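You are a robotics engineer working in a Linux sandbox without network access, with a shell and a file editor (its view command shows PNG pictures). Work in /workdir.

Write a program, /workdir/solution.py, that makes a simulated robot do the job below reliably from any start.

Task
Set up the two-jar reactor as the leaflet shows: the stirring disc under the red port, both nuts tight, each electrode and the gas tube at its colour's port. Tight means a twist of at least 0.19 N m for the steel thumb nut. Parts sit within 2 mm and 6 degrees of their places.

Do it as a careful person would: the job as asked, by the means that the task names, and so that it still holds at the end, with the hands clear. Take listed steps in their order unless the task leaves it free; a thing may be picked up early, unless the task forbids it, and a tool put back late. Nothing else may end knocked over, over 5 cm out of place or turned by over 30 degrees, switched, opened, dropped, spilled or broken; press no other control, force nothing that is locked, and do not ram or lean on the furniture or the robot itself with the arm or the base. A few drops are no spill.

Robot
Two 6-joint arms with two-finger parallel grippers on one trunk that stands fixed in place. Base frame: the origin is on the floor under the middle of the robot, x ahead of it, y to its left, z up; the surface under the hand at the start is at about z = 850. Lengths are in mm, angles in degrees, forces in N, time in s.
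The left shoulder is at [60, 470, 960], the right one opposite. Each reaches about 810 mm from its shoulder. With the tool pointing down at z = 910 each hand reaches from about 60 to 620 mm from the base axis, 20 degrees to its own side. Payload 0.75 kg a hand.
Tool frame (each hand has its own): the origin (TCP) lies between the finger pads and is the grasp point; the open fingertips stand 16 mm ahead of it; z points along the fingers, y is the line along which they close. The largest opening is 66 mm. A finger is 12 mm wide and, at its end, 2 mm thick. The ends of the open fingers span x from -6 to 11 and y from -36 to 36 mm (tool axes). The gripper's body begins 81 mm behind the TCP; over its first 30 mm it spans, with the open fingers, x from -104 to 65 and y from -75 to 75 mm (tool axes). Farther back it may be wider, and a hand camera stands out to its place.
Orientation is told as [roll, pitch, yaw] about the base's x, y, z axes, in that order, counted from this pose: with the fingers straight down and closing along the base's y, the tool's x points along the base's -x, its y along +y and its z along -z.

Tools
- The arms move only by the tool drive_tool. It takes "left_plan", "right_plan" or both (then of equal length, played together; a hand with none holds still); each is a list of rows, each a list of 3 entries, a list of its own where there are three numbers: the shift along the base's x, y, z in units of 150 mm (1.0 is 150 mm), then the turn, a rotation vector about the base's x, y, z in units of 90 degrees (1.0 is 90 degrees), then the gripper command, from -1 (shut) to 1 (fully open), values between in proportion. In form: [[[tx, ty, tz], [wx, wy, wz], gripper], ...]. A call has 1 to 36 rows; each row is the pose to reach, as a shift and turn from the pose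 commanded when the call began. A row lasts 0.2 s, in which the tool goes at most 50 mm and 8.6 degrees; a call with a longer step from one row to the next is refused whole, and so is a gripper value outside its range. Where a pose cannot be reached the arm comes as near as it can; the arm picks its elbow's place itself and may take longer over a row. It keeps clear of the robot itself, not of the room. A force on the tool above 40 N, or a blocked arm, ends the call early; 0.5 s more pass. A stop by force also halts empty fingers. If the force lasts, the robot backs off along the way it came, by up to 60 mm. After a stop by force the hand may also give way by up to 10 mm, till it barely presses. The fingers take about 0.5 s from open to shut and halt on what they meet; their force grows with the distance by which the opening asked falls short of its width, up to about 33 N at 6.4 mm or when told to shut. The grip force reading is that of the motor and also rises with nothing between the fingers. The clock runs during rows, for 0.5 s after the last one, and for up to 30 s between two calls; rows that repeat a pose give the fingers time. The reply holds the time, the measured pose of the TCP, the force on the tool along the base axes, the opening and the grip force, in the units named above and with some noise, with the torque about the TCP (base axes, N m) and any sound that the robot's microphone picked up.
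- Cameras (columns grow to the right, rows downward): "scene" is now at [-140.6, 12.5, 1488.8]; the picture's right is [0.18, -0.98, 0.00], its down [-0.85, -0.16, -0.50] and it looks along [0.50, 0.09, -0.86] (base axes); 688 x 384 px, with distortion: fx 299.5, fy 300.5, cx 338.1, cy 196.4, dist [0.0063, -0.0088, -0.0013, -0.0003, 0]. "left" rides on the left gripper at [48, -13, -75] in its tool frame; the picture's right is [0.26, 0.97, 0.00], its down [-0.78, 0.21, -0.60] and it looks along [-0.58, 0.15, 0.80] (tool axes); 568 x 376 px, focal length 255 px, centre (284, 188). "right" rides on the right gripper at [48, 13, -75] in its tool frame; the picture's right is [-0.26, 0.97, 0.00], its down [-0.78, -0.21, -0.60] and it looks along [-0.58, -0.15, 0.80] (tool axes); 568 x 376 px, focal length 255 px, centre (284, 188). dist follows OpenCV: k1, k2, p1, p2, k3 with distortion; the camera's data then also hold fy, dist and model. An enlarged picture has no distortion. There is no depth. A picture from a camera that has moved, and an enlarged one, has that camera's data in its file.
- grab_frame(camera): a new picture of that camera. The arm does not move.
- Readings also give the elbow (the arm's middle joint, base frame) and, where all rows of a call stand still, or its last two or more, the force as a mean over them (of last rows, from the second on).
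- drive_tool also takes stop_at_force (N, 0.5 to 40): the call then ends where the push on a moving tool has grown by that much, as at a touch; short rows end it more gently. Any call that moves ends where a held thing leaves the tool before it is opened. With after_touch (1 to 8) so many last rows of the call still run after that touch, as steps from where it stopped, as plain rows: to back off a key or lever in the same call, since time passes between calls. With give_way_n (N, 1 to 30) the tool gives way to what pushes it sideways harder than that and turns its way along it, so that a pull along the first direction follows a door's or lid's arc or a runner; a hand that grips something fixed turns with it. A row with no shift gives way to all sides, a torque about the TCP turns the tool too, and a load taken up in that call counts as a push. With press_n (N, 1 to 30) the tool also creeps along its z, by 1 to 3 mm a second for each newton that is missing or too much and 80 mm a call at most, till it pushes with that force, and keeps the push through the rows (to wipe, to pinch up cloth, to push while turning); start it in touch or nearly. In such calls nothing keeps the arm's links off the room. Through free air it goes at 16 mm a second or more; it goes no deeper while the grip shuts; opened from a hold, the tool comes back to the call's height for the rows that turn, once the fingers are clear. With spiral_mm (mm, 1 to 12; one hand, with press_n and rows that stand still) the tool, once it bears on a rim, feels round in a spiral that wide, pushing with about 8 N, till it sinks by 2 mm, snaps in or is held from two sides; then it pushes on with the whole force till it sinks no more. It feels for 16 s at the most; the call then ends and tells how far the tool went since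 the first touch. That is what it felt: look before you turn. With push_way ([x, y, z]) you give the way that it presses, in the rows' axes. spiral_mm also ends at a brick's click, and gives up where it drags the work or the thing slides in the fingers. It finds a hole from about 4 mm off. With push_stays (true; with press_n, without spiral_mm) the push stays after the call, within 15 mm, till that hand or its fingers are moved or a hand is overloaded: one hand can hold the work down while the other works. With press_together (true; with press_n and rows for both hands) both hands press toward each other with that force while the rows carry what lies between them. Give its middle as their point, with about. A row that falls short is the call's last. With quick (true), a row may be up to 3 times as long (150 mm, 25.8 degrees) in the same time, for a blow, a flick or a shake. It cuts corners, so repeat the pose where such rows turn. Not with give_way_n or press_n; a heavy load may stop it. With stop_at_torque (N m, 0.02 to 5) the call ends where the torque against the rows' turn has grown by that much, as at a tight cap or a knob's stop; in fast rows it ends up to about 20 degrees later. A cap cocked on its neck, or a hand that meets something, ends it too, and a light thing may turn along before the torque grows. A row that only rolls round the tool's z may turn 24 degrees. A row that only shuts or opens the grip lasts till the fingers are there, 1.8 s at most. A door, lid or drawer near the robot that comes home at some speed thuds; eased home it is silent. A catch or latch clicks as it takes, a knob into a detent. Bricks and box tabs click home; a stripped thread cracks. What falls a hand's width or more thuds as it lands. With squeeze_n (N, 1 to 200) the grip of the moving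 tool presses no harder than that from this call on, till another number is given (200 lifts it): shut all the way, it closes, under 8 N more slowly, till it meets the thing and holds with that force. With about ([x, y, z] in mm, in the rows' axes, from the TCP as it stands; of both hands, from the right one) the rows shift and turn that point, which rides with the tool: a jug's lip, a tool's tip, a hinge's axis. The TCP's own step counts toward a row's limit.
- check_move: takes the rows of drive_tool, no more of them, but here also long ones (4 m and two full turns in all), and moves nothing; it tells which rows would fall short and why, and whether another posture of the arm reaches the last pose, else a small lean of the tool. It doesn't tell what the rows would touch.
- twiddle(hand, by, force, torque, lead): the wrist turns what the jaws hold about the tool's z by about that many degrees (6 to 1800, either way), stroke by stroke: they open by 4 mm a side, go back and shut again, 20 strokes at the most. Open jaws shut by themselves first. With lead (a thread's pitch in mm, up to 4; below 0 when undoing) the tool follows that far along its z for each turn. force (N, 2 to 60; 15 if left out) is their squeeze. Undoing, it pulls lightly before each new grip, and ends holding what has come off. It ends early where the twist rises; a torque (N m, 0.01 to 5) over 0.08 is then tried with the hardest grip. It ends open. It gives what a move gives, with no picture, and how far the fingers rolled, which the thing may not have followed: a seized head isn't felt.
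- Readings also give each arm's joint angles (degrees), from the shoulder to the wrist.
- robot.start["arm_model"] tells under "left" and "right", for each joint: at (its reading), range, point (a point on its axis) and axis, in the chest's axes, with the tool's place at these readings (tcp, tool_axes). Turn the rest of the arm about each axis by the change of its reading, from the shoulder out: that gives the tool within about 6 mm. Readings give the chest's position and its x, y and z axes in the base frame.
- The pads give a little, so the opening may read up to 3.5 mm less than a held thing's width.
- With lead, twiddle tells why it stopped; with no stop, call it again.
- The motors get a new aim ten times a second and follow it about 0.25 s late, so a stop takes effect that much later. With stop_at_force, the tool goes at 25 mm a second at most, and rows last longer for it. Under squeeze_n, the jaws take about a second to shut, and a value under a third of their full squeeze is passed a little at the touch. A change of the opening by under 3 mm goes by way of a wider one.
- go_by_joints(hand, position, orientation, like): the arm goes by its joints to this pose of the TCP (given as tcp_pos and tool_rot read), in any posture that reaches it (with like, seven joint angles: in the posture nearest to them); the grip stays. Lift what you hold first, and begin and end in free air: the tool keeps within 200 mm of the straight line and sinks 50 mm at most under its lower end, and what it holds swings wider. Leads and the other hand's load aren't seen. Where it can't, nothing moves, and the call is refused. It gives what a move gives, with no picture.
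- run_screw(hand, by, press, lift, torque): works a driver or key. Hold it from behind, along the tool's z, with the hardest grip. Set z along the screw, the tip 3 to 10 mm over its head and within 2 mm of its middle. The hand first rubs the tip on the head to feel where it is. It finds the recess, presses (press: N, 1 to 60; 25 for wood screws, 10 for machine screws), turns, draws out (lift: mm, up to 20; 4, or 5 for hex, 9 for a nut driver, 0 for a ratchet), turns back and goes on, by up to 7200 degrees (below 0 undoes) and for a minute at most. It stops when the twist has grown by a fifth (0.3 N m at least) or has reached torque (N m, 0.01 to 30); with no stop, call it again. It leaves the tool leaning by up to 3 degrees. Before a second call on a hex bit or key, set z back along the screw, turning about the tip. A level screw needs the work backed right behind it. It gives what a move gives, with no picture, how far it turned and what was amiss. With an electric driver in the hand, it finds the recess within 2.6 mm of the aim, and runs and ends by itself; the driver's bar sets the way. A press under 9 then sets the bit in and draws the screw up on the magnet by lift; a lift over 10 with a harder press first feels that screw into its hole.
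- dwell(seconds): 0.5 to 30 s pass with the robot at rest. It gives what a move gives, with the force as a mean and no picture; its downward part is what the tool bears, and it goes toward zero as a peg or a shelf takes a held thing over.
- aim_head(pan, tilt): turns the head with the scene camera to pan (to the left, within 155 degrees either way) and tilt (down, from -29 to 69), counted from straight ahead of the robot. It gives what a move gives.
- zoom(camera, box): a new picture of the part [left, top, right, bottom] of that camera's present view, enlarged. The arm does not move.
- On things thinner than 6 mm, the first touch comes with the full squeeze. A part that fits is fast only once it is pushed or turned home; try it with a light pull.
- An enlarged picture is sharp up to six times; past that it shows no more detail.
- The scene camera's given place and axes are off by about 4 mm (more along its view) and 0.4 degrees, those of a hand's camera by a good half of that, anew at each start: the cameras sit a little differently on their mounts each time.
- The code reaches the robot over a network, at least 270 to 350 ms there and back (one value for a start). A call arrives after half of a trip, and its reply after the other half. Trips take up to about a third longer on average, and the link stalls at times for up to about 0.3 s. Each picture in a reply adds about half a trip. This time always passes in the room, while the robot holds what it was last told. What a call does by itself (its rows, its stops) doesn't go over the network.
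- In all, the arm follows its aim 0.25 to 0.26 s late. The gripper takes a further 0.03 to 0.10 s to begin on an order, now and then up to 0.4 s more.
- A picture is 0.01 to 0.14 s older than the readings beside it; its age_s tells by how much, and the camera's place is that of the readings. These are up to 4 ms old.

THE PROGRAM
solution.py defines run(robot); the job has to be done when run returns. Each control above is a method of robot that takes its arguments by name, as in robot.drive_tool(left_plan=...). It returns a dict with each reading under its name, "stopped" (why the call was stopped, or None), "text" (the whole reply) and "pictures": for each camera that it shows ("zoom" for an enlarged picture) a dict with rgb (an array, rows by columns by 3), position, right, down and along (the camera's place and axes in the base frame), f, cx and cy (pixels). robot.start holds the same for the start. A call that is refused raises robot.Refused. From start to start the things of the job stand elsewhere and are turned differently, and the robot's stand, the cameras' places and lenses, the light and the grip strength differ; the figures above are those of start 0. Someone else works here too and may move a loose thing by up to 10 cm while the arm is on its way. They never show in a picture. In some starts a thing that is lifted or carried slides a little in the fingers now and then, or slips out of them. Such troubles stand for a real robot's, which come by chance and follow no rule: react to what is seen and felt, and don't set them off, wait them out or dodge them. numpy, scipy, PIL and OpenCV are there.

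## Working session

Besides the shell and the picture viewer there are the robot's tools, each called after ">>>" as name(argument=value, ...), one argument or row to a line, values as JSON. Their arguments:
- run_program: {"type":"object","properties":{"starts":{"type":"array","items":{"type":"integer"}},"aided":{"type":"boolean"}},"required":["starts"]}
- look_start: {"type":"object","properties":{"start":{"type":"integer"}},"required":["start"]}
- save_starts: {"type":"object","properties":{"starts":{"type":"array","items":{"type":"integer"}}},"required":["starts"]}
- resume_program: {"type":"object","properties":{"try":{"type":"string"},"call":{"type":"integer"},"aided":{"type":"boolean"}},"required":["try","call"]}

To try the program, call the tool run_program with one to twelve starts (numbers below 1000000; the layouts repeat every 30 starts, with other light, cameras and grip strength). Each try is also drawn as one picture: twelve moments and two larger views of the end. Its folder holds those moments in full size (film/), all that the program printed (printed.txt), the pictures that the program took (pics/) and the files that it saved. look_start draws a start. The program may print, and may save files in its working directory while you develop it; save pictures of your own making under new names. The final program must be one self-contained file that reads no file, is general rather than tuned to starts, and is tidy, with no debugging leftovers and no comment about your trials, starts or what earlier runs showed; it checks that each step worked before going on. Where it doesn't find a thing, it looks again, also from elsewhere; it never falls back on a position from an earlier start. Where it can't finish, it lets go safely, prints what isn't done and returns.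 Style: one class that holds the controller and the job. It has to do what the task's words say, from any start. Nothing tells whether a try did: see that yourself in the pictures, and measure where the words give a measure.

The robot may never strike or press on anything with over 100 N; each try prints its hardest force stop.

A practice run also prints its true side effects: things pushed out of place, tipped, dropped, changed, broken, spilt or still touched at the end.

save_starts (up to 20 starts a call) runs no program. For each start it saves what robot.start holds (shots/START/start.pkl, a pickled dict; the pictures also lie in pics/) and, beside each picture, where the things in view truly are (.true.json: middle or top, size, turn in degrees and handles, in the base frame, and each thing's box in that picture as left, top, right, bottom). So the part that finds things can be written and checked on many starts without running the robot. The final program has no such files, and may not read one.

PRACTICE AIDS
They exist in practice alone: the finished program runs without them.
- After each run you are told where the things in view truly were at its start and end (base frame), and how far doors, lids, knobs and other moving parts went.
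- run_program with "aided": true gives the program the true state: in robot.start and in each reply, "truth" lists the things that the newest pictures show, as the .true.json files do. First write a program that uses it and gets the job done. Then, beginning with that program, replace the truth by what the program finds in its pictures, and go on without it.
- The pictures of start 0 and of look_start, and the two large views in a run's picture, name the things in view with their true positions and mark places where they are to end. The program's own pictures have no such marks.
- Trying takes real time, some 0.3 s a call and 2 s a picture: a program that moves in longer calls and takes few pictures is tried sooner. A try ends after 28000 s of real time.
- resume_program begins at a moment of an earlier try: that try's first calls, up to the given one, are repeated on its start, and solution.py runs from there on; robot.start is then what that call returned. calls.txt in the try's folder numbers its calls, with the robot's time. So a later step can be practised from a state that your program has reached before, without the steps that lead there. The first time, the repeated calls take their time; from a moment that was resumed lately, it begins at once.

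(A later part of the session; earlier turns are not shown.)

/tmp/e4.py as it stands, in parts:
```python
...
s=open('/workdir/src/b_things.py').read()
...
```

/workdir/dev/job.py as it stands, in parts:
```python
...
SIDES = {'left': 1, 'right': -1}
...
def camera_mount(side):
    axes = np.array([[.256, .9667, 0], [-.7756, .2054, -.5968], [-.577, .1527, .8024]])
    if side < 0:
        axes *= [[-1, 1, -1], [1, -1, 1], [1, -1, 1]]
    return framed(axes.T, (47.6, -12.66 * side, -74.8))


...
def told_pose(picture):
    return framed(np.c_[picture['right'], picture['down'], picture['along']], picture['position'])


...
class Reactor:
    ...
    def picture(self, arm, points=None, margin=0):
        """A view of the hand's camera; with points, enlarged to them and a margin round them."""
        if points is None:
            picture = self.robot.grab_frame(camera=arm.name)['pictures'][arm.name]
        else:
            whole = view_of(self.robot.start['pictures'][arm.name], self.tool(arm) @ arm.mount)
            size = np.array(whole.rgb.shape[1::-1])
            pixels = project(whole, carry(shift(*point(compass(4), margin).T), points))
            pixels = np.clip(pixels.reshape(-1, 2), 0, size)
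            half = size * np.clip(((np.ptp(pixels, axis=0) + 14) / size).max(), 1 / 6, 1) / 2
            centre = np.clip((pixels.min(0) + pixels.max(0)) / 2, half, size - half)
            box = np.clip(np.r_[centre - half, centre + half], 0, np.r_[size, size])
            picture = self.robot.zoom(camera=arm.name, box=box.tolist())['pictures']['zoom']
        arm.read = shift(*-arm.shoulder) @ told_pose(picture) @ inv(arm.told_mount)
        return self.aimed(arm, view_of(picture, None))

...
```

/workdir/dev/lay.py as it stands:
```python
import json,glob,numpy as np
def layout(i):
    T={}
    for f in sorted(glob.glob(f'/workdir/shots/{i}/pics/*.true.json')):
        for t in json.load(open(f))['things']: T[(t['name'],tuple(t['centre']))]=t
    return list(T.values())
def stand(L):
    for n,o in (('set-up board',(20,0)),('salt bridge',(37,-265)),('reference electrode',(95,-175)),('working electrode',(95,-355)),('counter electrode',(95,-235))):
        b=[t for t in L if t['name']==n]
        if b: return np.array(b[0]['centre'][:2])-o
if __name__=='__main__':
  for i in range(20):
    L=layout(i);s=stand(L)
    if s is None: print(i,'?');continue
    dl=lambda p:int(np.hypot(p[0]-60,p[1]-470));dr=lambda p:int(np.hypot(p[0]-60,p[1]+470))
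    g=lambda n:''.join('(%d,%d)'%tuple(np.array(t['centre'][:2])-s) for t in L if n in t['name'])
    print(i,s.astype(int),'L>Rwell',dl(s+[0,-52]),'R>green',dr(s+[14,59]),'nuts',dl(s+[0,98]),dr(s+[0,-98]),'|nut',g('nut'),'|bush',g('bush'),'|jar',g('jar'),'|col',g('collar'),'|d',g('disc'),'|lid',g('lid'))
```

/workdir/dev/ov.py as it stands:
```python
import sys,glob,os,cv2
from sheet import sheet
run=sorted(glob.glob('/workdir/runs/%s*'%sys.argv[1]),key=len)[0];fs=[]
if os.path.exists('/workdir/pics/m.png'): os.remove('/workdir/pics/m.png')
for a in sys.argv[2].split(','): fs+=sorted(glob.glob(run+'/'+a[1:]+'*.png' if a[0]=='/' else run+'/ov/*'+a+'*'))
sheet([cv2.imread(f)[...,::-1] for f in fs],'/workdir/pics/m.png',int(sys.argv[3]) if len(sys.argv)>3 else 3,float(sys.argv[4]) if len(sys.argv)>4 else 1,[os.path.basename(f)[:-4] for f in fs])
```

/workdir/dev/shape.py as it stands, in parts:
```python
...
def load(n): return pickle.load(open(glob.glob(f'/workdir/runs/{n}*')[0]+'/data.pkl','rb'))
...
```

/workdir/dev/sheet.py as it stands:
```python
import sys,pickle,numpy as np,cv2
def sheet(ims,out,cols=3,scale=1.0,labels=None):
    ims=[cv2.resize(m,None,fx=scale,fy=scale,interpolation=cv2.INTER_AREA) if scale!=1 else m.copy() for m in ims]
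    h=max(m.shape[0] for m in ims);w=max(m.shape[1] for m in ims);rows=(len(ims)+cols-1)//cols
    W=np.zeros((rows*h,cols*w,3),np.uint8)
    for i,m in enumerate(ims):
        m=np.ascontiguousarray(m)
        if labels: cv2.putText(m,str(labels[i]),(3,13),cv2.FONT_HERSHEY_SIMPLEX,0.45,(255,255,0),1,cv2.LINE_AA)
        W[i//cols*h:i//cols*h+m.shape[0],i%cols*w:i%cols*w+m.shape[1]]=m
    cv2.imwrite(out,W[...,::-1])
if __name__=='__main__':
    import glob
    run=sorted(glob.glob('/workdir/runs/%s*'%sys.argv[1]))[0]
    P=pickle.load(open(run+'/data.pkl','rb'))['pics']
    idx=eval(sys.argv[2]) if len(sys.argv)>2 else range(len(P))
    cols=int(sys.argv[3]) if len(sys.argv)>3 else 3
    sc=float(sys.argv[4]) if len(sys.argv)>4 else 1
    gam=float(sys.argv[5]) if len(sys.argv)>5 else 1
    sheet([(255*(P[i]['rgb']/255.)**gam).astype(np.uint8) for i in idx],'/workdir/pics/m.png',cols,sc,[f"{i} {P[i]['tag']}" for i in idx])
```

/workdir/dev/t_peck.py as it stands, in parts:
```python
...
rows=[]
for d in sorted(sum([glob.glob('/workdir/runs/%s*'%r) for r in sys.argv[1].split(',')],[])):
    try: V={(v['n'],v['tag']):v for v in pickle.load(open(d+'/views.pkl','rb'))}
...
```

View /workdir/pics/m.png

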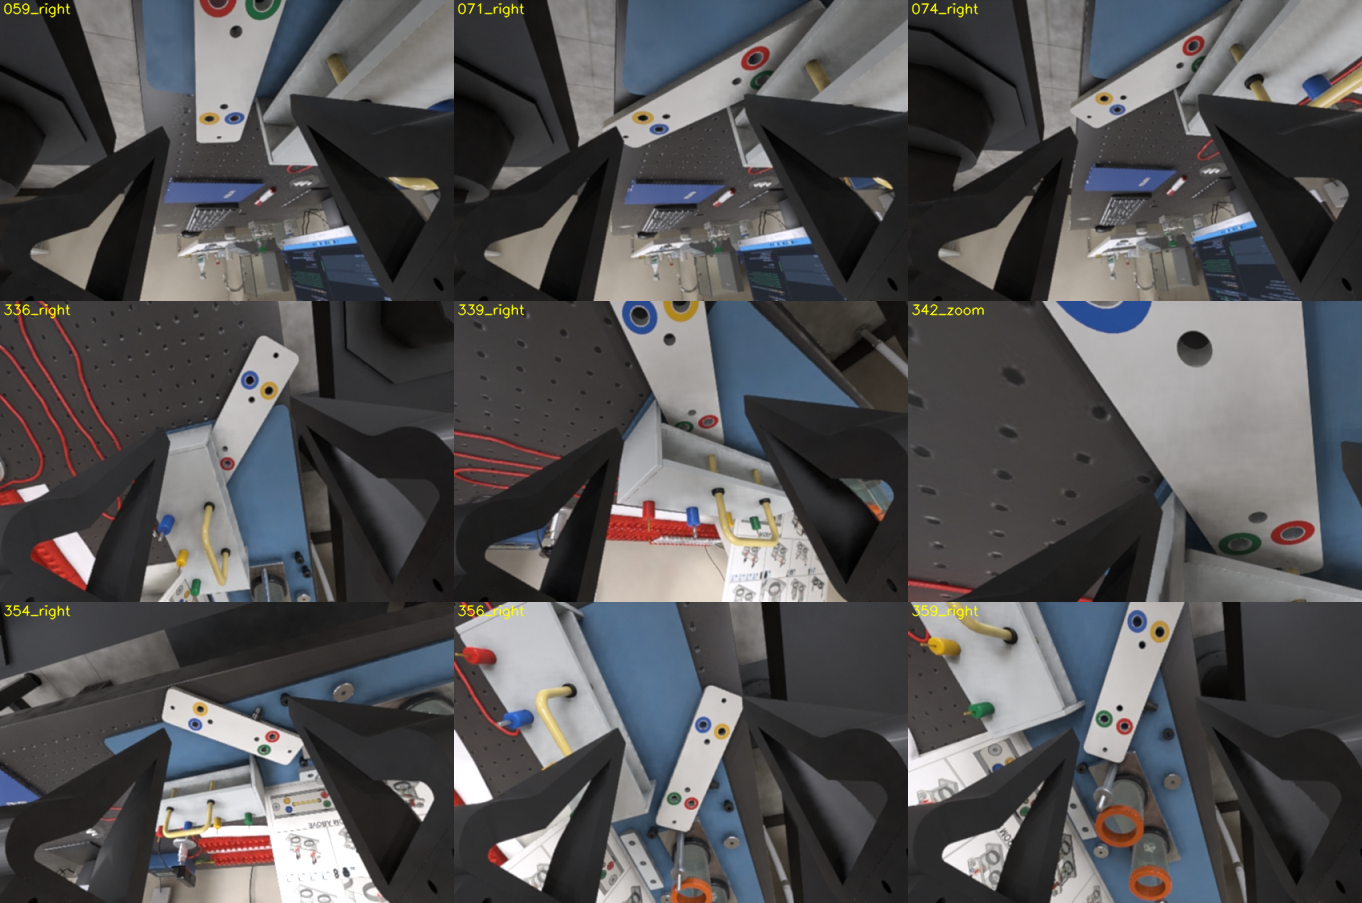

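```bash
cd /workdir; cat > dev/tl.py <<'E'
"""timeline of a run: pictures with the TCP in the base frame"""
import sys,glob,json,os
from wrap import *
run=sorted(glob.glob('/workdir/runs/%s*'%sys.argv[1]),key=len)[0]
lo,hi=(int(sys.argv[2]),int(sys.argv[3])) if len(sys.argv)>3 else (0,99999)
calls=[l.split() for l in open(run+'/calls.txt')]
pc=[c for c in calls if c[3] in('zoom','grab_frame')]
fs=sorted([f for f in glob.glob(run+'/pics/*.json') if not os.path.basename(f).startswith('000')],key=lambda f:int(os.path.basename(f).split('_')[0]))
side=1;prev=0;out=[]
for c,f in zip(pc,fs):
    n,k=os.path.basename(f)[:-5].split('_');j=json.load(open(f))
    if k!='zoom': side=SIDES[k]
    T=told_pose(j)@inv(camera_mount(side));d=int(c[0])-prev-1;prev=int(c[0])
    if lo<=int(n)<=hi:
        if d: out.append('\n+%d c%s %ss (%d %d %d) '%(d,c[0],c[1].split('.')[0],*T[:3,3]))
        out.append(n+k[0]+' ')
print(''.join(out).replace('\n',' | '))
E
cd dev; python3 tl.py 039_start43 0 260
```

```text
 | +4 c5 10s (-18 270 1822) 006z  | +1 c7 15s (361 52 1038) 009l 010z 011z 012z 013z 014z 015z 016z  | +1 c16 23s (380 139 1059) 019l 020z 021z 022z 023z 025z  | +1 c23 29s (476 261 1057) 027l 028z 029z 030z  | +2 c29 39s (362 -43 1036) 035r 036z 037z 038z  | +1 c34 45s (381 -121 1056) 041r 042z 043z 044z 045z  | +1 c40 51s (293 -255 1010) 048r  | +1 c42 60s (533 -411 1047) 051r 052z 053z 054z  | +2 c48 73s (478 24 919) 059l 060z  | +2 c52 78s (501 16 904) 064z  | +8 c61 95s (364 7 907) 076z 077l  | +6 c69 115s (493 -68 904) 086l 087z  | +2 c73 120s (505 -110 902) 090z  | +21 c95 162s (413 4 1061) 118l 119z  | +1 c98 169s (490 -59 906) 121l 122z  | +2 c102 174s (505 -112 904) 126z  | +18 c121 210s (414 0 1068) 148l 149z  | +1 c124 218s (490 -59 910) 152l 153z  | +2 c128 223s (505 -110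 899) 156z  | +20 c149 264s (415 1 1046) 180l 181z  | +1 c152 274s (367 189 994) 183l 184z  | +1 c155 277s (409 185 958) 187z  | +9 c165 298s (358 -79 958) 198z 199l 200z  | +19 c187 329s (414 -24 998) 222l 223z  | +1 c190 335s (478 195 993) 225l 226z  | +1 c193 337s (495 192 961) 228z  | +9 c203 360s (336 31 957) 239z 240l 241z  | +15 c221 396s (411 65 1002) 259l 260z 
```

View /workdir/runs/039_start43/film.png

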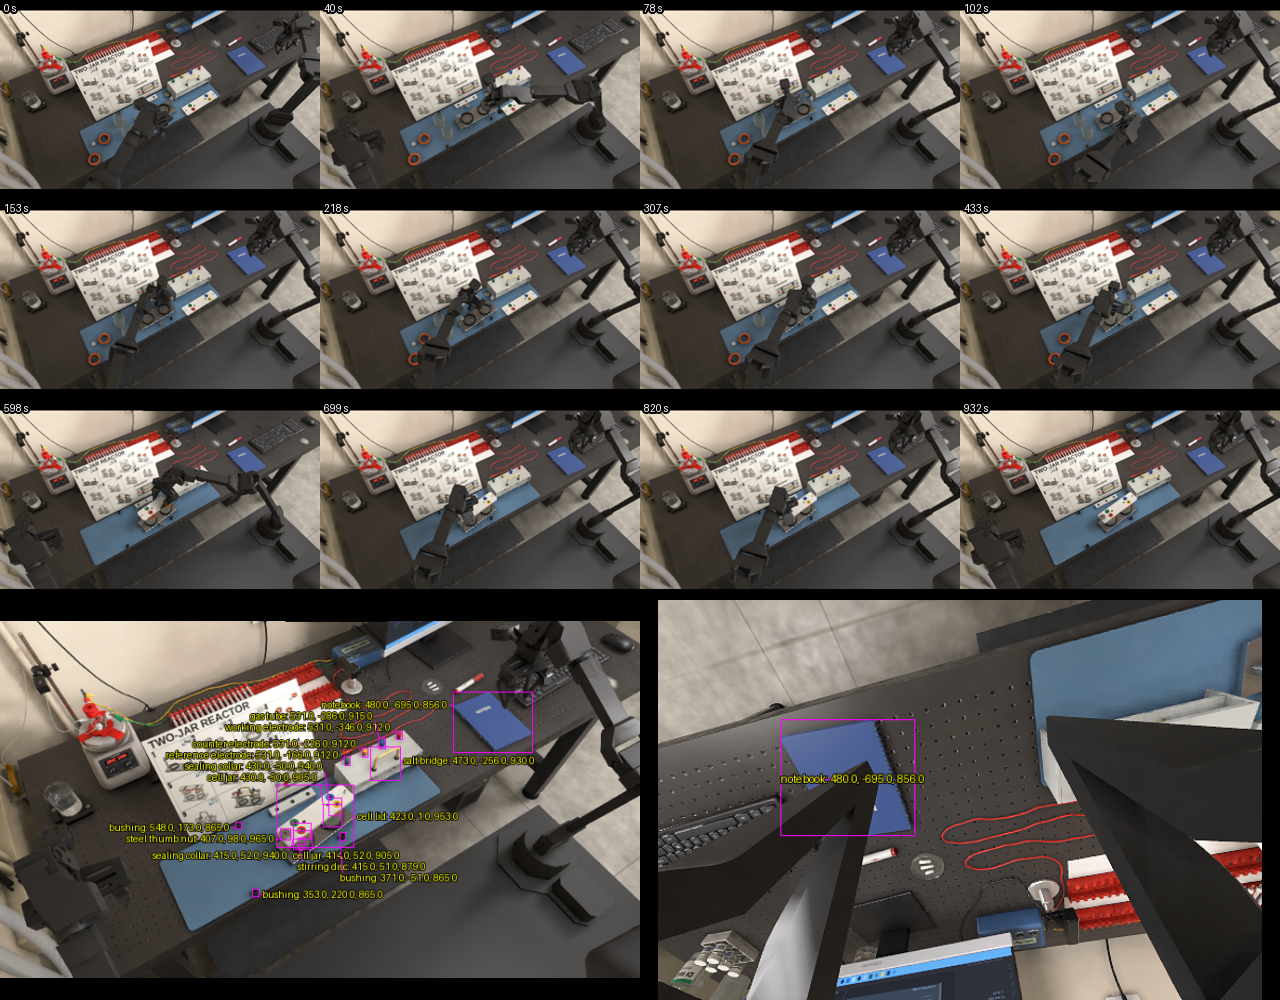

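```bash
cd /workdir/dev; python3 ov.py 039_start43 /pics/086,/pics/090,/pics/118,/pics/121,/pics/126,/pics/156 3 0.8; python3 sim.py 13; python3 - <<'E'
import cv2,numpy as np
a=[cv2.imread('/workdir/runs/039_start43/film/'+f) for f in ('04_153s.png','05_218s.png')]
print(a[0].shape);h,w=a[0].shape[:2]
m=cv2.imread('/workdir/pics/m.png')
b=np.hstack([cv2.resize(x[int(.35*h):int(.85*h),int(.3*w):int(.7*w)],(m.shape[1]//2,480),interpolation=cv2.INTER_CUBIC) for x in a])
cv2.imwrite('/workdir/pics/m.png',np.vstack([m,b]))
E
cat ../runs/039_start43/pics/090_zoom.json; ls -d ../runs/*_start13
```

```text
== 13 [435.0  10.0]
A nut is tightened with 0.40 N m.
A nut is tightened with 0.40 N m.
All steps of the leaflet are done.
nut:l25/4 nut:l50s-4/187 jar:l30/4 jar:l10/0 dis:l10/0 col:l30/4 col:l10/0 lid:r-25/8 nut:l10/0 nut:r15/1 bus:l15/1 bus:l10/0 bus:r15/1 gre:r25/15 gre:l-40/12 red:r-50/11 blu:r25/2 yel:r20/2 bri:r-45/9 | calls 606 pics 158 t 1184 cpu 17
(400, 640, 3)
{"position": [469.2, -29.5, 913.2], "right": [0.8862, 0.4184, -0.1989], "down": [0.2094, 0.0215, 0.9776], "along": [0.4132, -0.9081, -0.0686], "f": 1296.0, "cx": 200.5, "cy": 710.3, "age_s": 0.096}../runs/023_start13
../runs/026_start13
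../runs/029_start13
../runs/032_start13
../runs/033_start13
```

View /workdir/pics/m.png

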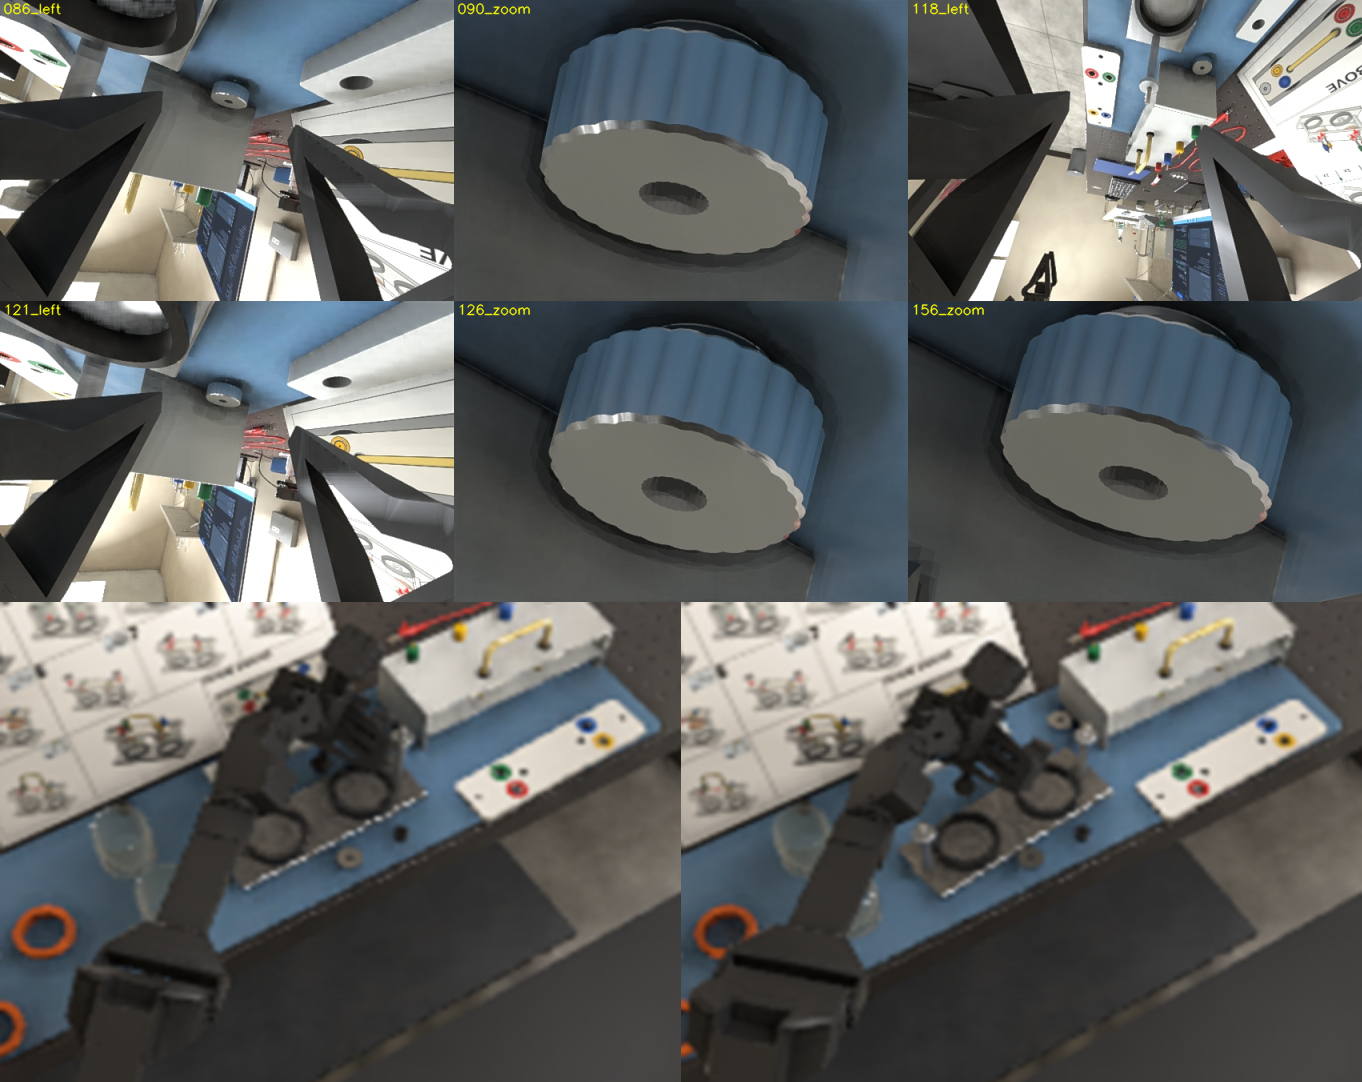

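```bash
cd /workdir/runs; for r in 026 029 032 033; do echo == $r; cat ${r}_start13/printed.txt | head -8; grep -E "plan (nut|bush)|trouble" ${r}_start13/log.txt | head -6 | cut -c1-150; done; cd ../dev; python3 tl.py 039_start22 0 260;  python3 tl.py 039_start22 860 2000; cat t_shut.py t_map.py sim2.py
```

```text
== 026
survey 88s 27 pics cpu 42 missing [] collar(14,296):3mm,0deg
Mishap: there is no way to take the nut.
Mishap: there is no way to take the nut.
Mishap: there is no way to take the nut.
Mishap: there is no way to take the nut.
Mishap: there is no way to take the nut.
Stopped while placing the nut: 5 attempts have failed.
Not done: nut, bushing, bushing, bushing, green, red, yellow, blue, bridge
39 88s plan nut left 25 5.28 [70.9 8.5 -0.0 -0.0 -0.0 0.0] [-64.0 0.0 0.0 0.0 0.0 0.0] 0
268 495s plan nut left 10 0.44 [-62.8 0.1 0.0 0.0 0.0 -0.2] [0.0 98.0 108.3 0.0 0.0 0.0] 0
406 736s trouble there is no way to take the nut
406 736s trouble there is no way to take the nut
406 736s trouble there is no way to take the nut
406 736s trouble there is no way to take the nut
== 029
survey 96s 27 pics cpu 52 missing []
Mishap: the jar has gone from under the hand.
The reactor is set up.
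1847s 193 pics cpu 350
39 97s plan nut left 25 4.40 [70.8 8.9 0.0 -0.0 -0.0 0.0] [-64.0 0.0 0.0 0.0 0.0 0.0] 0
65 152s plan nut left 50 142.70 [76.5 -122.7 0.1 0.0 0.0 0.0] [-64.0 -120.0 0.0 0.0 0.0 -30.0] 4
99 234s trouble the jar has gone from under the hand
391 733s plan nut left 10 0.44 [-64.0 0.0 0.0 0.0 0.0 0.0] [0.0 98.0 108.3 0.0 0.0 0.0] 0
531 982s plan nut right 10 0.92 [-64.0 -120.0 0.0 0.0 0.0 -30.0] [0.0 -98.0 108.3 0.0 0.0 45.0] 0
672 1238s plan bushing left 15 1.00 [113.2 163.1 0.0 -0.0 0.0 -0.0] [14.0 59.0 93.0 0.0 0.0 -30.0] 0
== 032
== 033
 | +4 c5 9s (8 -599 1811) 006z  | +1 c7 14s (390 114 1045) 009l 010z 011z 012z 013z 014z 015z  | +1 c15 21s (383 192 1057) 018l 019z 020z  | +1 c19 25s (476 312 1056) 022l 023z 024z 026z 027z  | +2 c26 36s (360 1 1031) 031r 032z 033z 034z 035z  | +1 c32 41s (340 -64 1048) 038r 039z 040z 041z 042z 043z 044z  | +1 c40 49s (287 -190 1000) 047r  | +1 c42 58s (533 -355 1047) 050r 051z 052z 053z 054z 055z 056z 057z 058z  | +1 c52 66s (410 -236 1048) 061r 062z 063z 064z 065z  | +1 c58 72s (535 -422 1047) 068r 069z 070z 071z 073z  | +2 c65 84s (415 478 1048) 077l 078z 080z 081z 082z  | +1 c71 89s (359 361 1056) 084l 085z  | +2 c75 98s (334 -183 950) 090r 091z  | +7 c84 113s (331 -185 952) 101r 102z  | +1 c87 116s (326 -203 956) 104r 105z  | +7 c96 131s (319 -198 958) 115r 116z  | +2 c100 142s (501 16 889) 121l 122z  | +2 c104 147s (509 -23 894) 125z  | +13 c118 183s (337 -58 903) 143z 144l  | +8 c128 210s (569 -195 970) 155r 156z  | +2 c132 216s (576 -132 904) 159z  | +22 c155 266s (538 -354 1041) 186r 187z 188z 189z 190z 191z 193z 194z 195z  | +2 c166 286s (472 -116 1053) 199r 200z  | +2 c170 296s (360 233 979) 203l 204z  | +1 c173 299s (375 232 958) 206z  | +6 c180 315s (364 -39 942) 214z 215l 216z  | +16 c199 348s (394 25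 997) 235l 236z  | +1 c202 353s (507 241 994) 238l 239z  | +1 c205 356s (497 231 955) 241z  | +9 c215 377s (479 128 950) 252z 253l 254z 
 | +16 c809 1380s (433 120 1031) 870l 871z  | +1 c812 1385s (337 66 941) 873l 874z  | +1 c815 1388s (329 62 981) 876l 877z  | +2 c819 1393s (336 68 909) 880z  | +11 c831 1416s (411 101 1001) 893z 894l 895z  | +16 c850 1438s (391 119 1029) 912l 913z  | +3 c855 1452s (388 -188 930) 917r 918z  | +1 c858 1455s (374 -183 976) 920r 921z  | +1 c861 1465s (415 -354 1051) 923r 924z  | +1 c864 1471s (404 -206 945) 926r 927z  | +1 c867 1474s (369 -206 951) 929r 930z  | +1 c870 1486s (475 -175 1051) 933r 934z 935z  | +3 c876 1501s (387 -171 932) 939r 940z  | +1 c879 1503s (373 -163 975) 942r 943z  | +1 c882 1513s (413 -295 1058) 945r 946z  | +3 c887 1529s (400 -208 944) 950r 951z  | +1 c890 1532s (371 -208 950) 953r 954z 
import sys
from sim import *
def state(i,k,name,at,org=None):
    s=Sim(i);s.plans=[]
    if org is not None:
        for arm in s.arms: arm.base=shift(*arm.shoulder-np.r_[org,856])
        s.ground=piled(bare_table(),[s.board,s.shades[1],*[body('base',[tube(105,-110,-50),tube(70,-50,60)],arm.base) for arm in s.arms]])
    s.placed=[part(t.name,t.seat) for t in s.todo[:k]];s.todo=s.todo[k:]
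    s.loose=[b for b in s.loose if b.name in (*PORTS,'bridge')]
    t=part(name,shift(*at,0 if past_mat(np.r_[at,0])[0]<0 else TABLE));s.loose.append(t);return s,t
if __name__=='__main__':
    s,t=state(1,7,'nut',(84,-87));step=s.todo[0]
    def show(tag,f):
        t0=time.time();w=f();print(tag,'%.0f'%w.cost,(w.arm.name,w.hold.tilt,w.hold.sway) if w.cost<np.inf else '','%.1fs'%(time.time()-t0))
    show('direct',lambda:s.plan(t,[step]));show('tight',lambda:s.plan(t,[step],None,True));show('detour',lambda:s.detour(t,step))
    spots=s.stopovers(t)[0];later=s.terrain(t,s.scene_at(step))
    print([(tuple(p.seat[:2,3]),round(min(s.plan(part('nut',p.seat),[step],later).cost,999))) for p in spots])
    show('spots',lambda:s.plan(t,spots));show('spots tight',lambda:s.plan(t,spots,None,True))
    terrain=s.terrain(t)
    for tight in (0,1):
      for arm in s.arms:
        best=[]
        for h in holds('nut',tight):
            c=s.posture_cost(arm,t.pose@compass(72)@h.pose,33,terrain,tight)
            if np.isfinite(c.min()): best.append((round(c.min()),h.tilt,h.sway,c.argmin()*5))
        print(tight,arm.name,sorted(best)[:8])
from t_shut import *
name=sys.argv[1];k=int(sys.argv[2])
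for a in sys.argv[3:]:
    org=tuple(map(int,a.split(':')));t0=time.time();print('==',org,'y from -130 down by 25')
    for x in (122,130,140,152,166,185):
        row=''
        for y in range(-130,-340,-25):
            b=np.add((x,y),org)
            if min(norm(b-[60,470]),norm(b-[60,-470]))>637 or (y>-145 and 126<x): row+='    .';continue
            s,t=state(7,k,name,(x,y),org);step=[q for q in s.todo if q.name==name][-1]
            c=s.plan(t,[step]).cost
            if c>60: c=min(c,s.detour(t,step).cost)
            row+=' %4.0f'%c
        print(x,row,flush=True)
    print('%ds'%(time.time()-t0))
"""sim.py with the layout moved to another stand position: args i:x:y"""
from sim import *
for a in sys.argv[1:]:
    i,x,y=map(int,a.split(':'));t=time.process_time();s=Sim(i);s.plans=[]
    for arm in s.arms: arm.base=shift(*arm.shoulder-np.r_[x,y,856])
    s.ground=piled(bare_table(),[s.board,s.shades[1],*[body('base',[tube(105,-110,-50),tube(70,-50,60)],arm.base) for arm in s.arms]])
    print('==',a)
    try: s.work()
    except KeyboardInterrupt: pass
    print(' '.join(s.plans),'| t %d cpu %d'%(s.robot.t,time.process_time()-t),flush=True)
```

View /workdir/runs/039_start22/film.png

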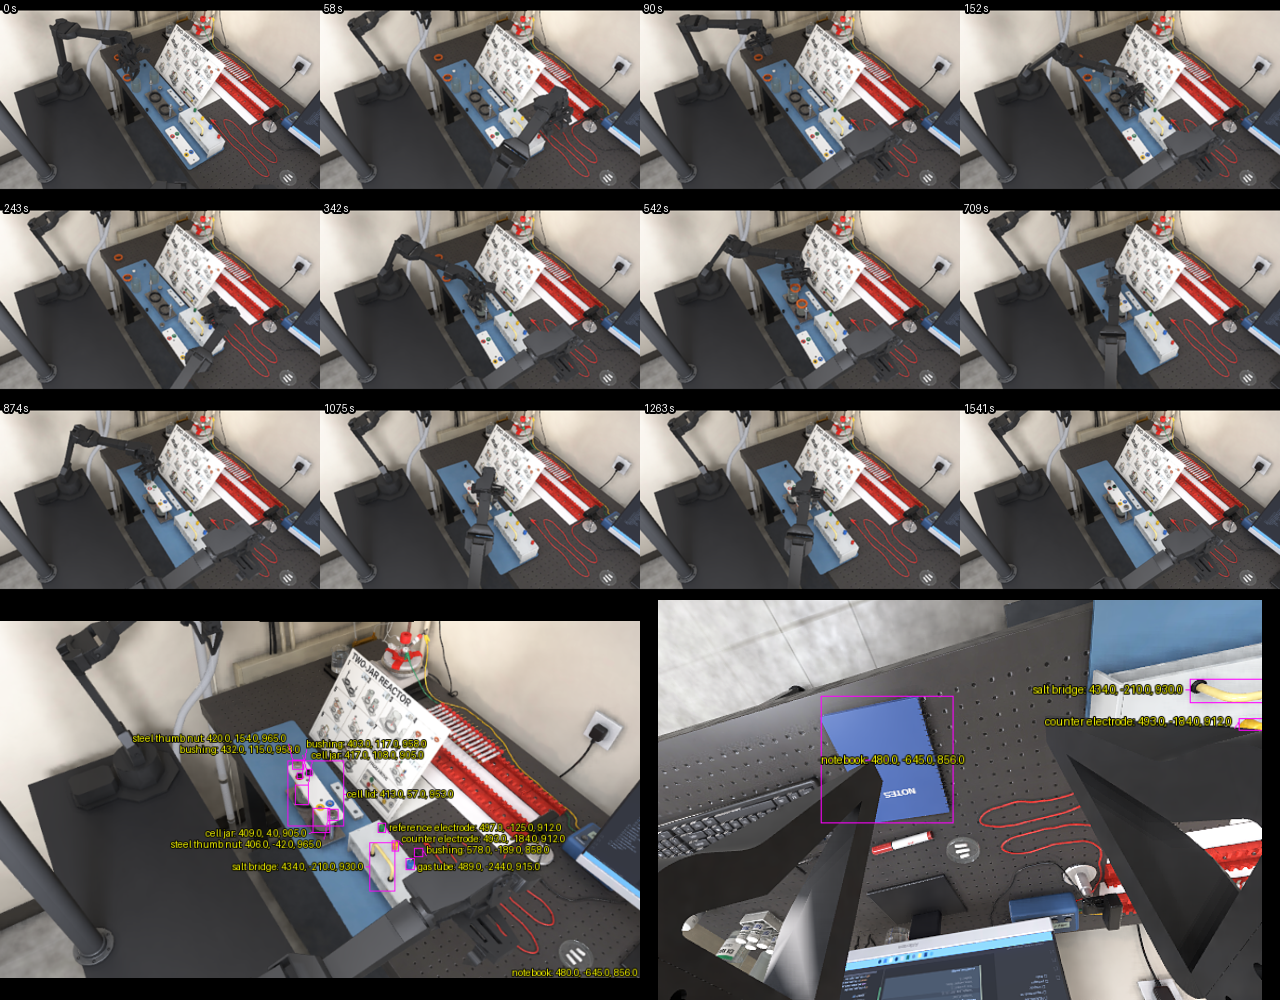

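```bash
cd /workdir/dev; python3 ov.py 039_start22 /pics/050,/pics/061,/pics/155,/pics/156,/pics/159,/pics/186 3 0.8; python3 - <<'E'
import cv2,numpy as np,glob
a=[cv2.imread(glob.glob('/workdir/runs/039_start22/film/'+f+'*')[0]) for f in ('04','05')]
h,w=a[0].shape[:2]
m=cv2.imread('/workdir/pics/m.png')
b=np.hstack([cv2.resize(x[int(.45*h):int(1*h),int(.4*w):int(.87*w)],(m.shape[1]//2,480),interpolation=cv2.INTER_CUBIC) for x in a])
cv2.imwrite('/workdir/pics/m.png',np.vstack([m,b]))
E
cat ../runs/039_start22/pics/159_zoom.json; echo; cat lay.py; python3 - <<'E'
import pickle,numpy as np
d=pickle.load(open('/workdir/dev/db.pkl','rb'))
print(type(d),len(d))
for i in (sorted(d) if isinstance(d,dict) else range(len(d))):
    o,L=d[i]
    print(i,o[:2],' '.join('%s(%d,%d%s)'%(n[:3],*T[:2,3],',%d'%np.degrees(np.arctan2(T[1,0],T[0,0])) if n=='lid' else '') for n,T in sorted(L,key=lambda x:x[0]) if n in('lid','nut','bushing')))
E
```

```text
{"position": [574.6, -220.6, 922.4], "right": [-0.9043, 0.1003, 0.415], "down": [0.425, 0.1177, 0.8975], "along": [0.0411, 0.988, -0.1491], "f": 1208.5, "cx": 428.4, "cy": 649.5, "age_s": 0.015}
import json,glob,numpy as np
def layout(i):
    T={}
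    for f in sorted(glob.glob(f'/workdir/shots/{i}/pics/*.true.json')):
        for t in json.load(open(f))['things']: T[(t['name'],tuple(t['centre']))]=t
    return list(T.values())
def stand(L):
    for n,o in (('set-up board',(20,0)),('salt bridge',(37,-265)),('reference electrode',(95,-175)),('working electrode',(95,-355)),('counter electrode',(95,-235))):
        b=[t for t in L if t['name']==n]
        if b: return np.array(b[0]['centre'][:2])-o
if __name__=='__main__':
  for i in range(20):
    L=layout(i);s=stand(L)
    if s is None: print(i,'?');continue
    dl=lambda p:int(np.hypot(p[0]-60,p[1]-470));dr=lambda p:int(np.hypot(p[0]-60,p[1]+470))
    g=lambda n:''.join('(%d,%d)'%tuple(np.array(t['centre'][:2])-s) for t in L if n in t['name'])
    print(i,s.astype(int),'L>Rwell',dl(s+[0,-52]),'R>green',dr(s+[14,59]),'nuts',dl(s+[0,98]),dr(s+[0,-98]),'|nut',g('nut'),'|bush',g('bush'),'|jar',g('jar'),'|col',g('collar'),'|d',g('disc'),'|lid',g('lid'))
<class 'dict'> 20
0 [285.  10.] bus(43,217) bus(-70,49) bus(150,-198) lid(-42,-265,0) nut(82,98) nut(101,-127)
1 [435.  60.] bus(-57,132) bus(100,1) bus(-85,-65) lid(-41,-265,0) nut(94,106) nut(91,-113)
2 [385.  10.] bus(-74,96) bus(136,-233) bus(50,-28) lid(-15,-302,-179) nut(94,106) nut(72,-98)
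3 [385. -40.] bus(-84,263) bus(-78,177) bus(148,-213) lid(-28,-298,164) nut(85,87) nut(94,-105)
4 [385.  10.] bus(10,-159) bus(100,277) bus(101,-50) lid(-32,-327,-172) nut(94,105) nut(94,-105)
5 [385.  10.] bus(61,-4) bus(3,-162) bus(167,-172) lid(-65,-262,0) nut(71,-102) nut(92,117)
6 [285.  10.] bus(67,45) bus(67,-62) bus(143,-235) bus(197,-423) lid(-41,-265,0) nut(94,106)
7 [285. 110.] bus(67,-14) bus(-80,201) bus(-63,0) lid(-41,-263,0) nut(95,105) nut(80,-103)
8 [285.  60.] bus(60,48) bus(165,-233) bus(125,-257) lid(-41,-264,0) nut(94,106) nut(73,-8)
9 [335.  60.] bus(63,-35) bus(-74,270) bus(164,318) lid(-41,-265,0) nut(63,70) nut(95,-105)
10 [435.  60.] bus(94,288) bus(152,-177) bus(136,-299) lid(-33,-322,-169) nut(93,-103) nut(93,106)
11 [285.  10.] bus(50,299) bus(165,-159) bus(-82,-43) lid(-41,-265,0) nut(73,125) nut(95,-105)
12 [335. 110.] bus(-62,-21) bus(-76,-127) bus(165,-154) lid(-40,-265,0) nut(94,106) nut(101,-87)
13 [435.  10.] bus(-65,-59) bus(-83,212) bus(113,163) lid(-61,-254,2) nut(71,8) nut(76,-124)
14 [285.  10.] bus(-81,86) bus(-59,-51) bus(-59,-18) lid(-42,-265,0) nut(71,73) nut(94,-105)
15 [435. -40.] bus(61,250) bus(170,-157) bus(144,-196) lid(-7,-245,0) nut(72,118) nut(95,-104)
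16 [385. 110.] bus(101,1) bus(-83,138) bus(124,-137) lid(-34,-338,0) nut(94,105) nut(67,-108)
17 [285. 160.] bus(8,-153) bus(70,-51) bus(-71,-94) lid(-41,-265,0) nut(106,92) nut(94,-104)
18 [335.  60.] bus(66,10) bus(-71,-73) bus(145,-251) lid(-41,-264,0) nut(75,90) nut(107,-107)
19 [285.  60.] bus(101,51) bus(-81,251) bus(-79,53) lid(-41,-265,0) nut(84,147) nut(173,-165)
```

View /workdir/pics/m.png

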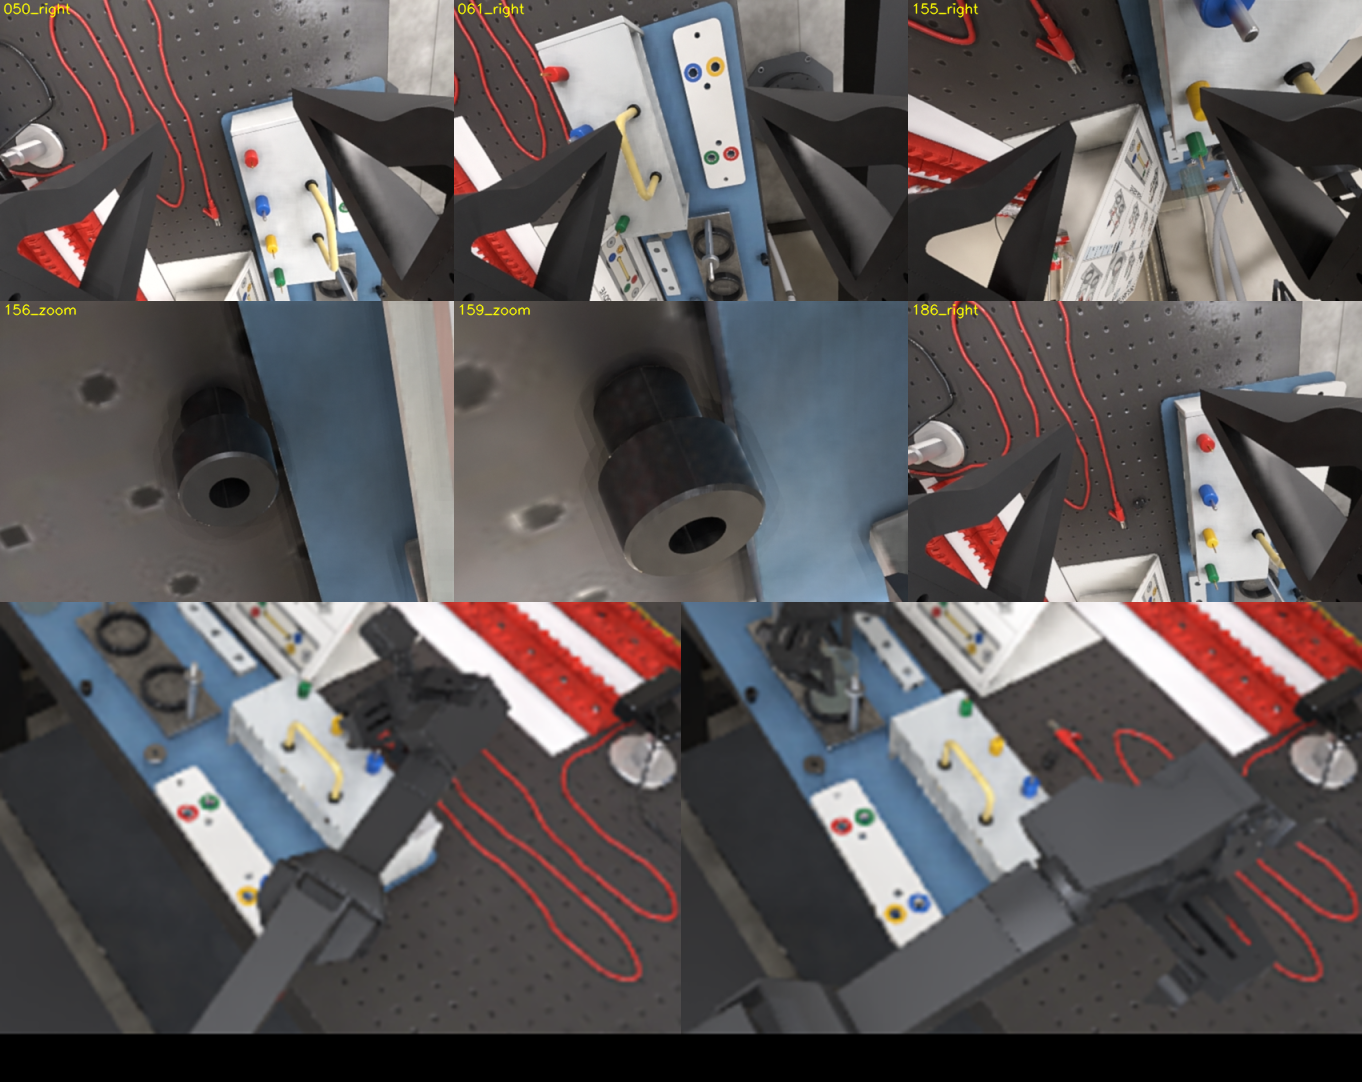

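```bash
cd /workdir/dev; python3 tl.py 039_start21 690 900; echo; python3 tl.py 039_start24 790 1010
```

```text
690z  | +3 c639 1132s (459 -222 921) 694r 695z  | +2 c643 1136s (437 -212 892) 699z  | +6 c650 1154s (316 60 989) 706z 707r 708z  | +12 c665 1171s (297 73 997) 721z  | +6 c672 1180s (294 74 995) 728z  | +8 c681 1191s (295 73 995) 737z  | +9 c691 1204s (295 73 997) 748z  | +12 c704 1220s (296 69 998) 761z  | +8 c713 1232s (294 72 994) 770z  | +13 c727 1250s (295 70 997) 784z  | +11 c739 1265s (294 73 994) 797z  | +9 c749 1278s (292 68 988) 807z  | +11 c761 1292s (295 70 990) 819z  | +8 c770 1303s (290 72 998) 828z  | +13 c784 1321s (280 56 1016) 842r 843z  | +2 c788 1332s (274 66 1018) 847l 848z  | +1 c791 1338s (273 67 1025) 850l 851z  | +2 c795 1345s (278 67 1074) 854l 855z  | +1 c798 1350s (277 68 1077) 857l 858z  | +2 c802 1360s (458 -185 913) 861r 862z  | +2 c806 1364s (453 -169 891) 865z  | +8 c815 1388s (246 -59 997) 874z 875r 876z  | +15 c833 1411s (241 -40 1023) 893r 894z  | +2 c837 1421s (341 -160 1018) 897r 898z 

790z 791z 792z 793z 794z 795z  | +2 c738 1256s (381 -113 1043) 798r 799z 800z 801z 802z 803z 804z 805z 806z  | +2 c749 1277s (258 -295 1050) 809r 810z 811z 812z 813z 814z 815z 816z 817z  | +2 c760 1299s (266 363 1051) 821l 822z 823z 824z 825z 826z 827z 828z 829z  | +1 c770 1314s (265 479 1050) 831l 832z 833z 834z 835z 836z 837z 838z 839z  | +1 c780 1332s (327 65 1039) 841l 842z 843z 844z 845z 846z 847z 848z 849z  | +2 c791 1354s (381 -355 1040) 852r 853z 854z 855z 856z 857z 858z 859z 861z  | +1 c801 1372s (261 -118 1053) 863r 864z 865z 866z 867z 868z 869z 870z  | +1 c810 1389s (262 1 1049) 872r 873z 874z 875z 876z 877z 878z  | +3 c820 1412s (241 119 1023) 882l 883z  | +2 c824 1420s (260 123 1066) 886z  | +1 c826 1425s (244 131 1016) 888l 889z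  | +1 c829 1430s (272 116 1026) 891l 892z  | +1 c832 1437s (219 251 935) 895l 896z  | +2 c836 1441s (230 249 904) 899z  | +6 c843 1456s (295 4 983) 906z 907l 908z  | +16 c862 1481s (276 14 1024) 925l 926z  | +2 c866 1490s (383 -66 1006) 929l 930z  | +2 c870 1494s (382 -104 998) 933z  | +7 c878 1512s (317 127 1084) 941z 942l 944z  | +11 c892 1528s (302 127 1063) 956z  | +12 c905 1542s (302 125 1065) 969z  | +14 c920 1560s (302 124 1062) 984z  | +9 c930 1572s (301 128 1062) 994z  | +12 c943 1587s (303 126 1062) 1007z 
```

```bash
cd /workdir/dev; python3 ov.py 039_start21 /pics/699,/pics/706,/pics/707,/pics/708,/pics/721,/pics/737,/pics/761,/pics/784,/pics/807,/pics/828,/pics/842,/pics/848 3 0.8; python3 tl.py 039_start21 890 1200; python3 tl.py 039_start24 690 795
```

```text
 | +15 c833 1411s (241 -40 1023) 893r 894z  | +2 c837 1421s (341 -160 1018) 897r 898z  | +2 c841 1426s (375 -159 994) 901z  | +7 c849 1444s (269 76 1064) 909z 910r 911z  | +11 c863 1461s (298 73 1064) 923z  | +15 c879 1485s (279 45 1053) 940r 941z  | +1 c882 1492s (386 -383 1021) 943r 944z  | +2 c886 1496s (378 -346 990) 947z  | +6 c893 1515s (234 77 1059) 954z 955r 956z  | +19 c915 1549s (242 51 1053) 976r 977z  | +1 c918 1554s (375 -285 1037) 980r 981z  | +2 c922 1559s (381 -283 995) 984z  | +6 c929 1575s (302 -54 1055) 991z 992r 993z  | +27 c959 1615s (292 -47 1052) 1021r 1022z  | +1 c962 1619s (372 -224 1029) 1024r 1025z  | +2 c966 1624s (382 -221 991) 1028z  | +6 c973 1639s (271 -54 1066) 1036z 1037r 1038z  | +18 c994 1669s (265 -45 1056) 1057r 1058z  | +1 c997 1674s (321 -294 1090) 1060r 1061z  | +2 c1001 1679s (319 -254 1014) 1064z  | +6 c1008 1695s (225 -27 1085) 1071z 1072r 1073z  | +21 c1032 1728s (286 -22 1109) 1096r 1097z 
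690z  | +2 c636 1071s (434 -138 921) 693r 694z  | +2 c640 1076s (433 -135 897) 697z  | +6 c647 1090s (305 83 996) 704z 705r 706z  | +18 c668 1116s (312 75 1025) 726r 727z  | +3 c673 1130s (381 -3 930) 731l 732z  | +2 c677 1134s (368 -26 911) 735z  | +9 c687 1157s (275 117 1000) 745z  | +3 c691 1168s (351 -10 924) 750z  | +5 c697 1190s (268 419 1052) 756l 757z 758z 759z 760z 761z 762z 763z 764z  | +1 c707 1203s (266 306 1047) 766l 767z 768z 769z 770z 771z 772z 773z 774z  | +1 c717 1217s (205 367 1052) 776l 777z 778z 779z 780z 781z 782z 783z 784z  | +1 c727 1234s (148 7 1038) 787l 788z 789z 790z 791z 792z 793z 794z 795z 
```

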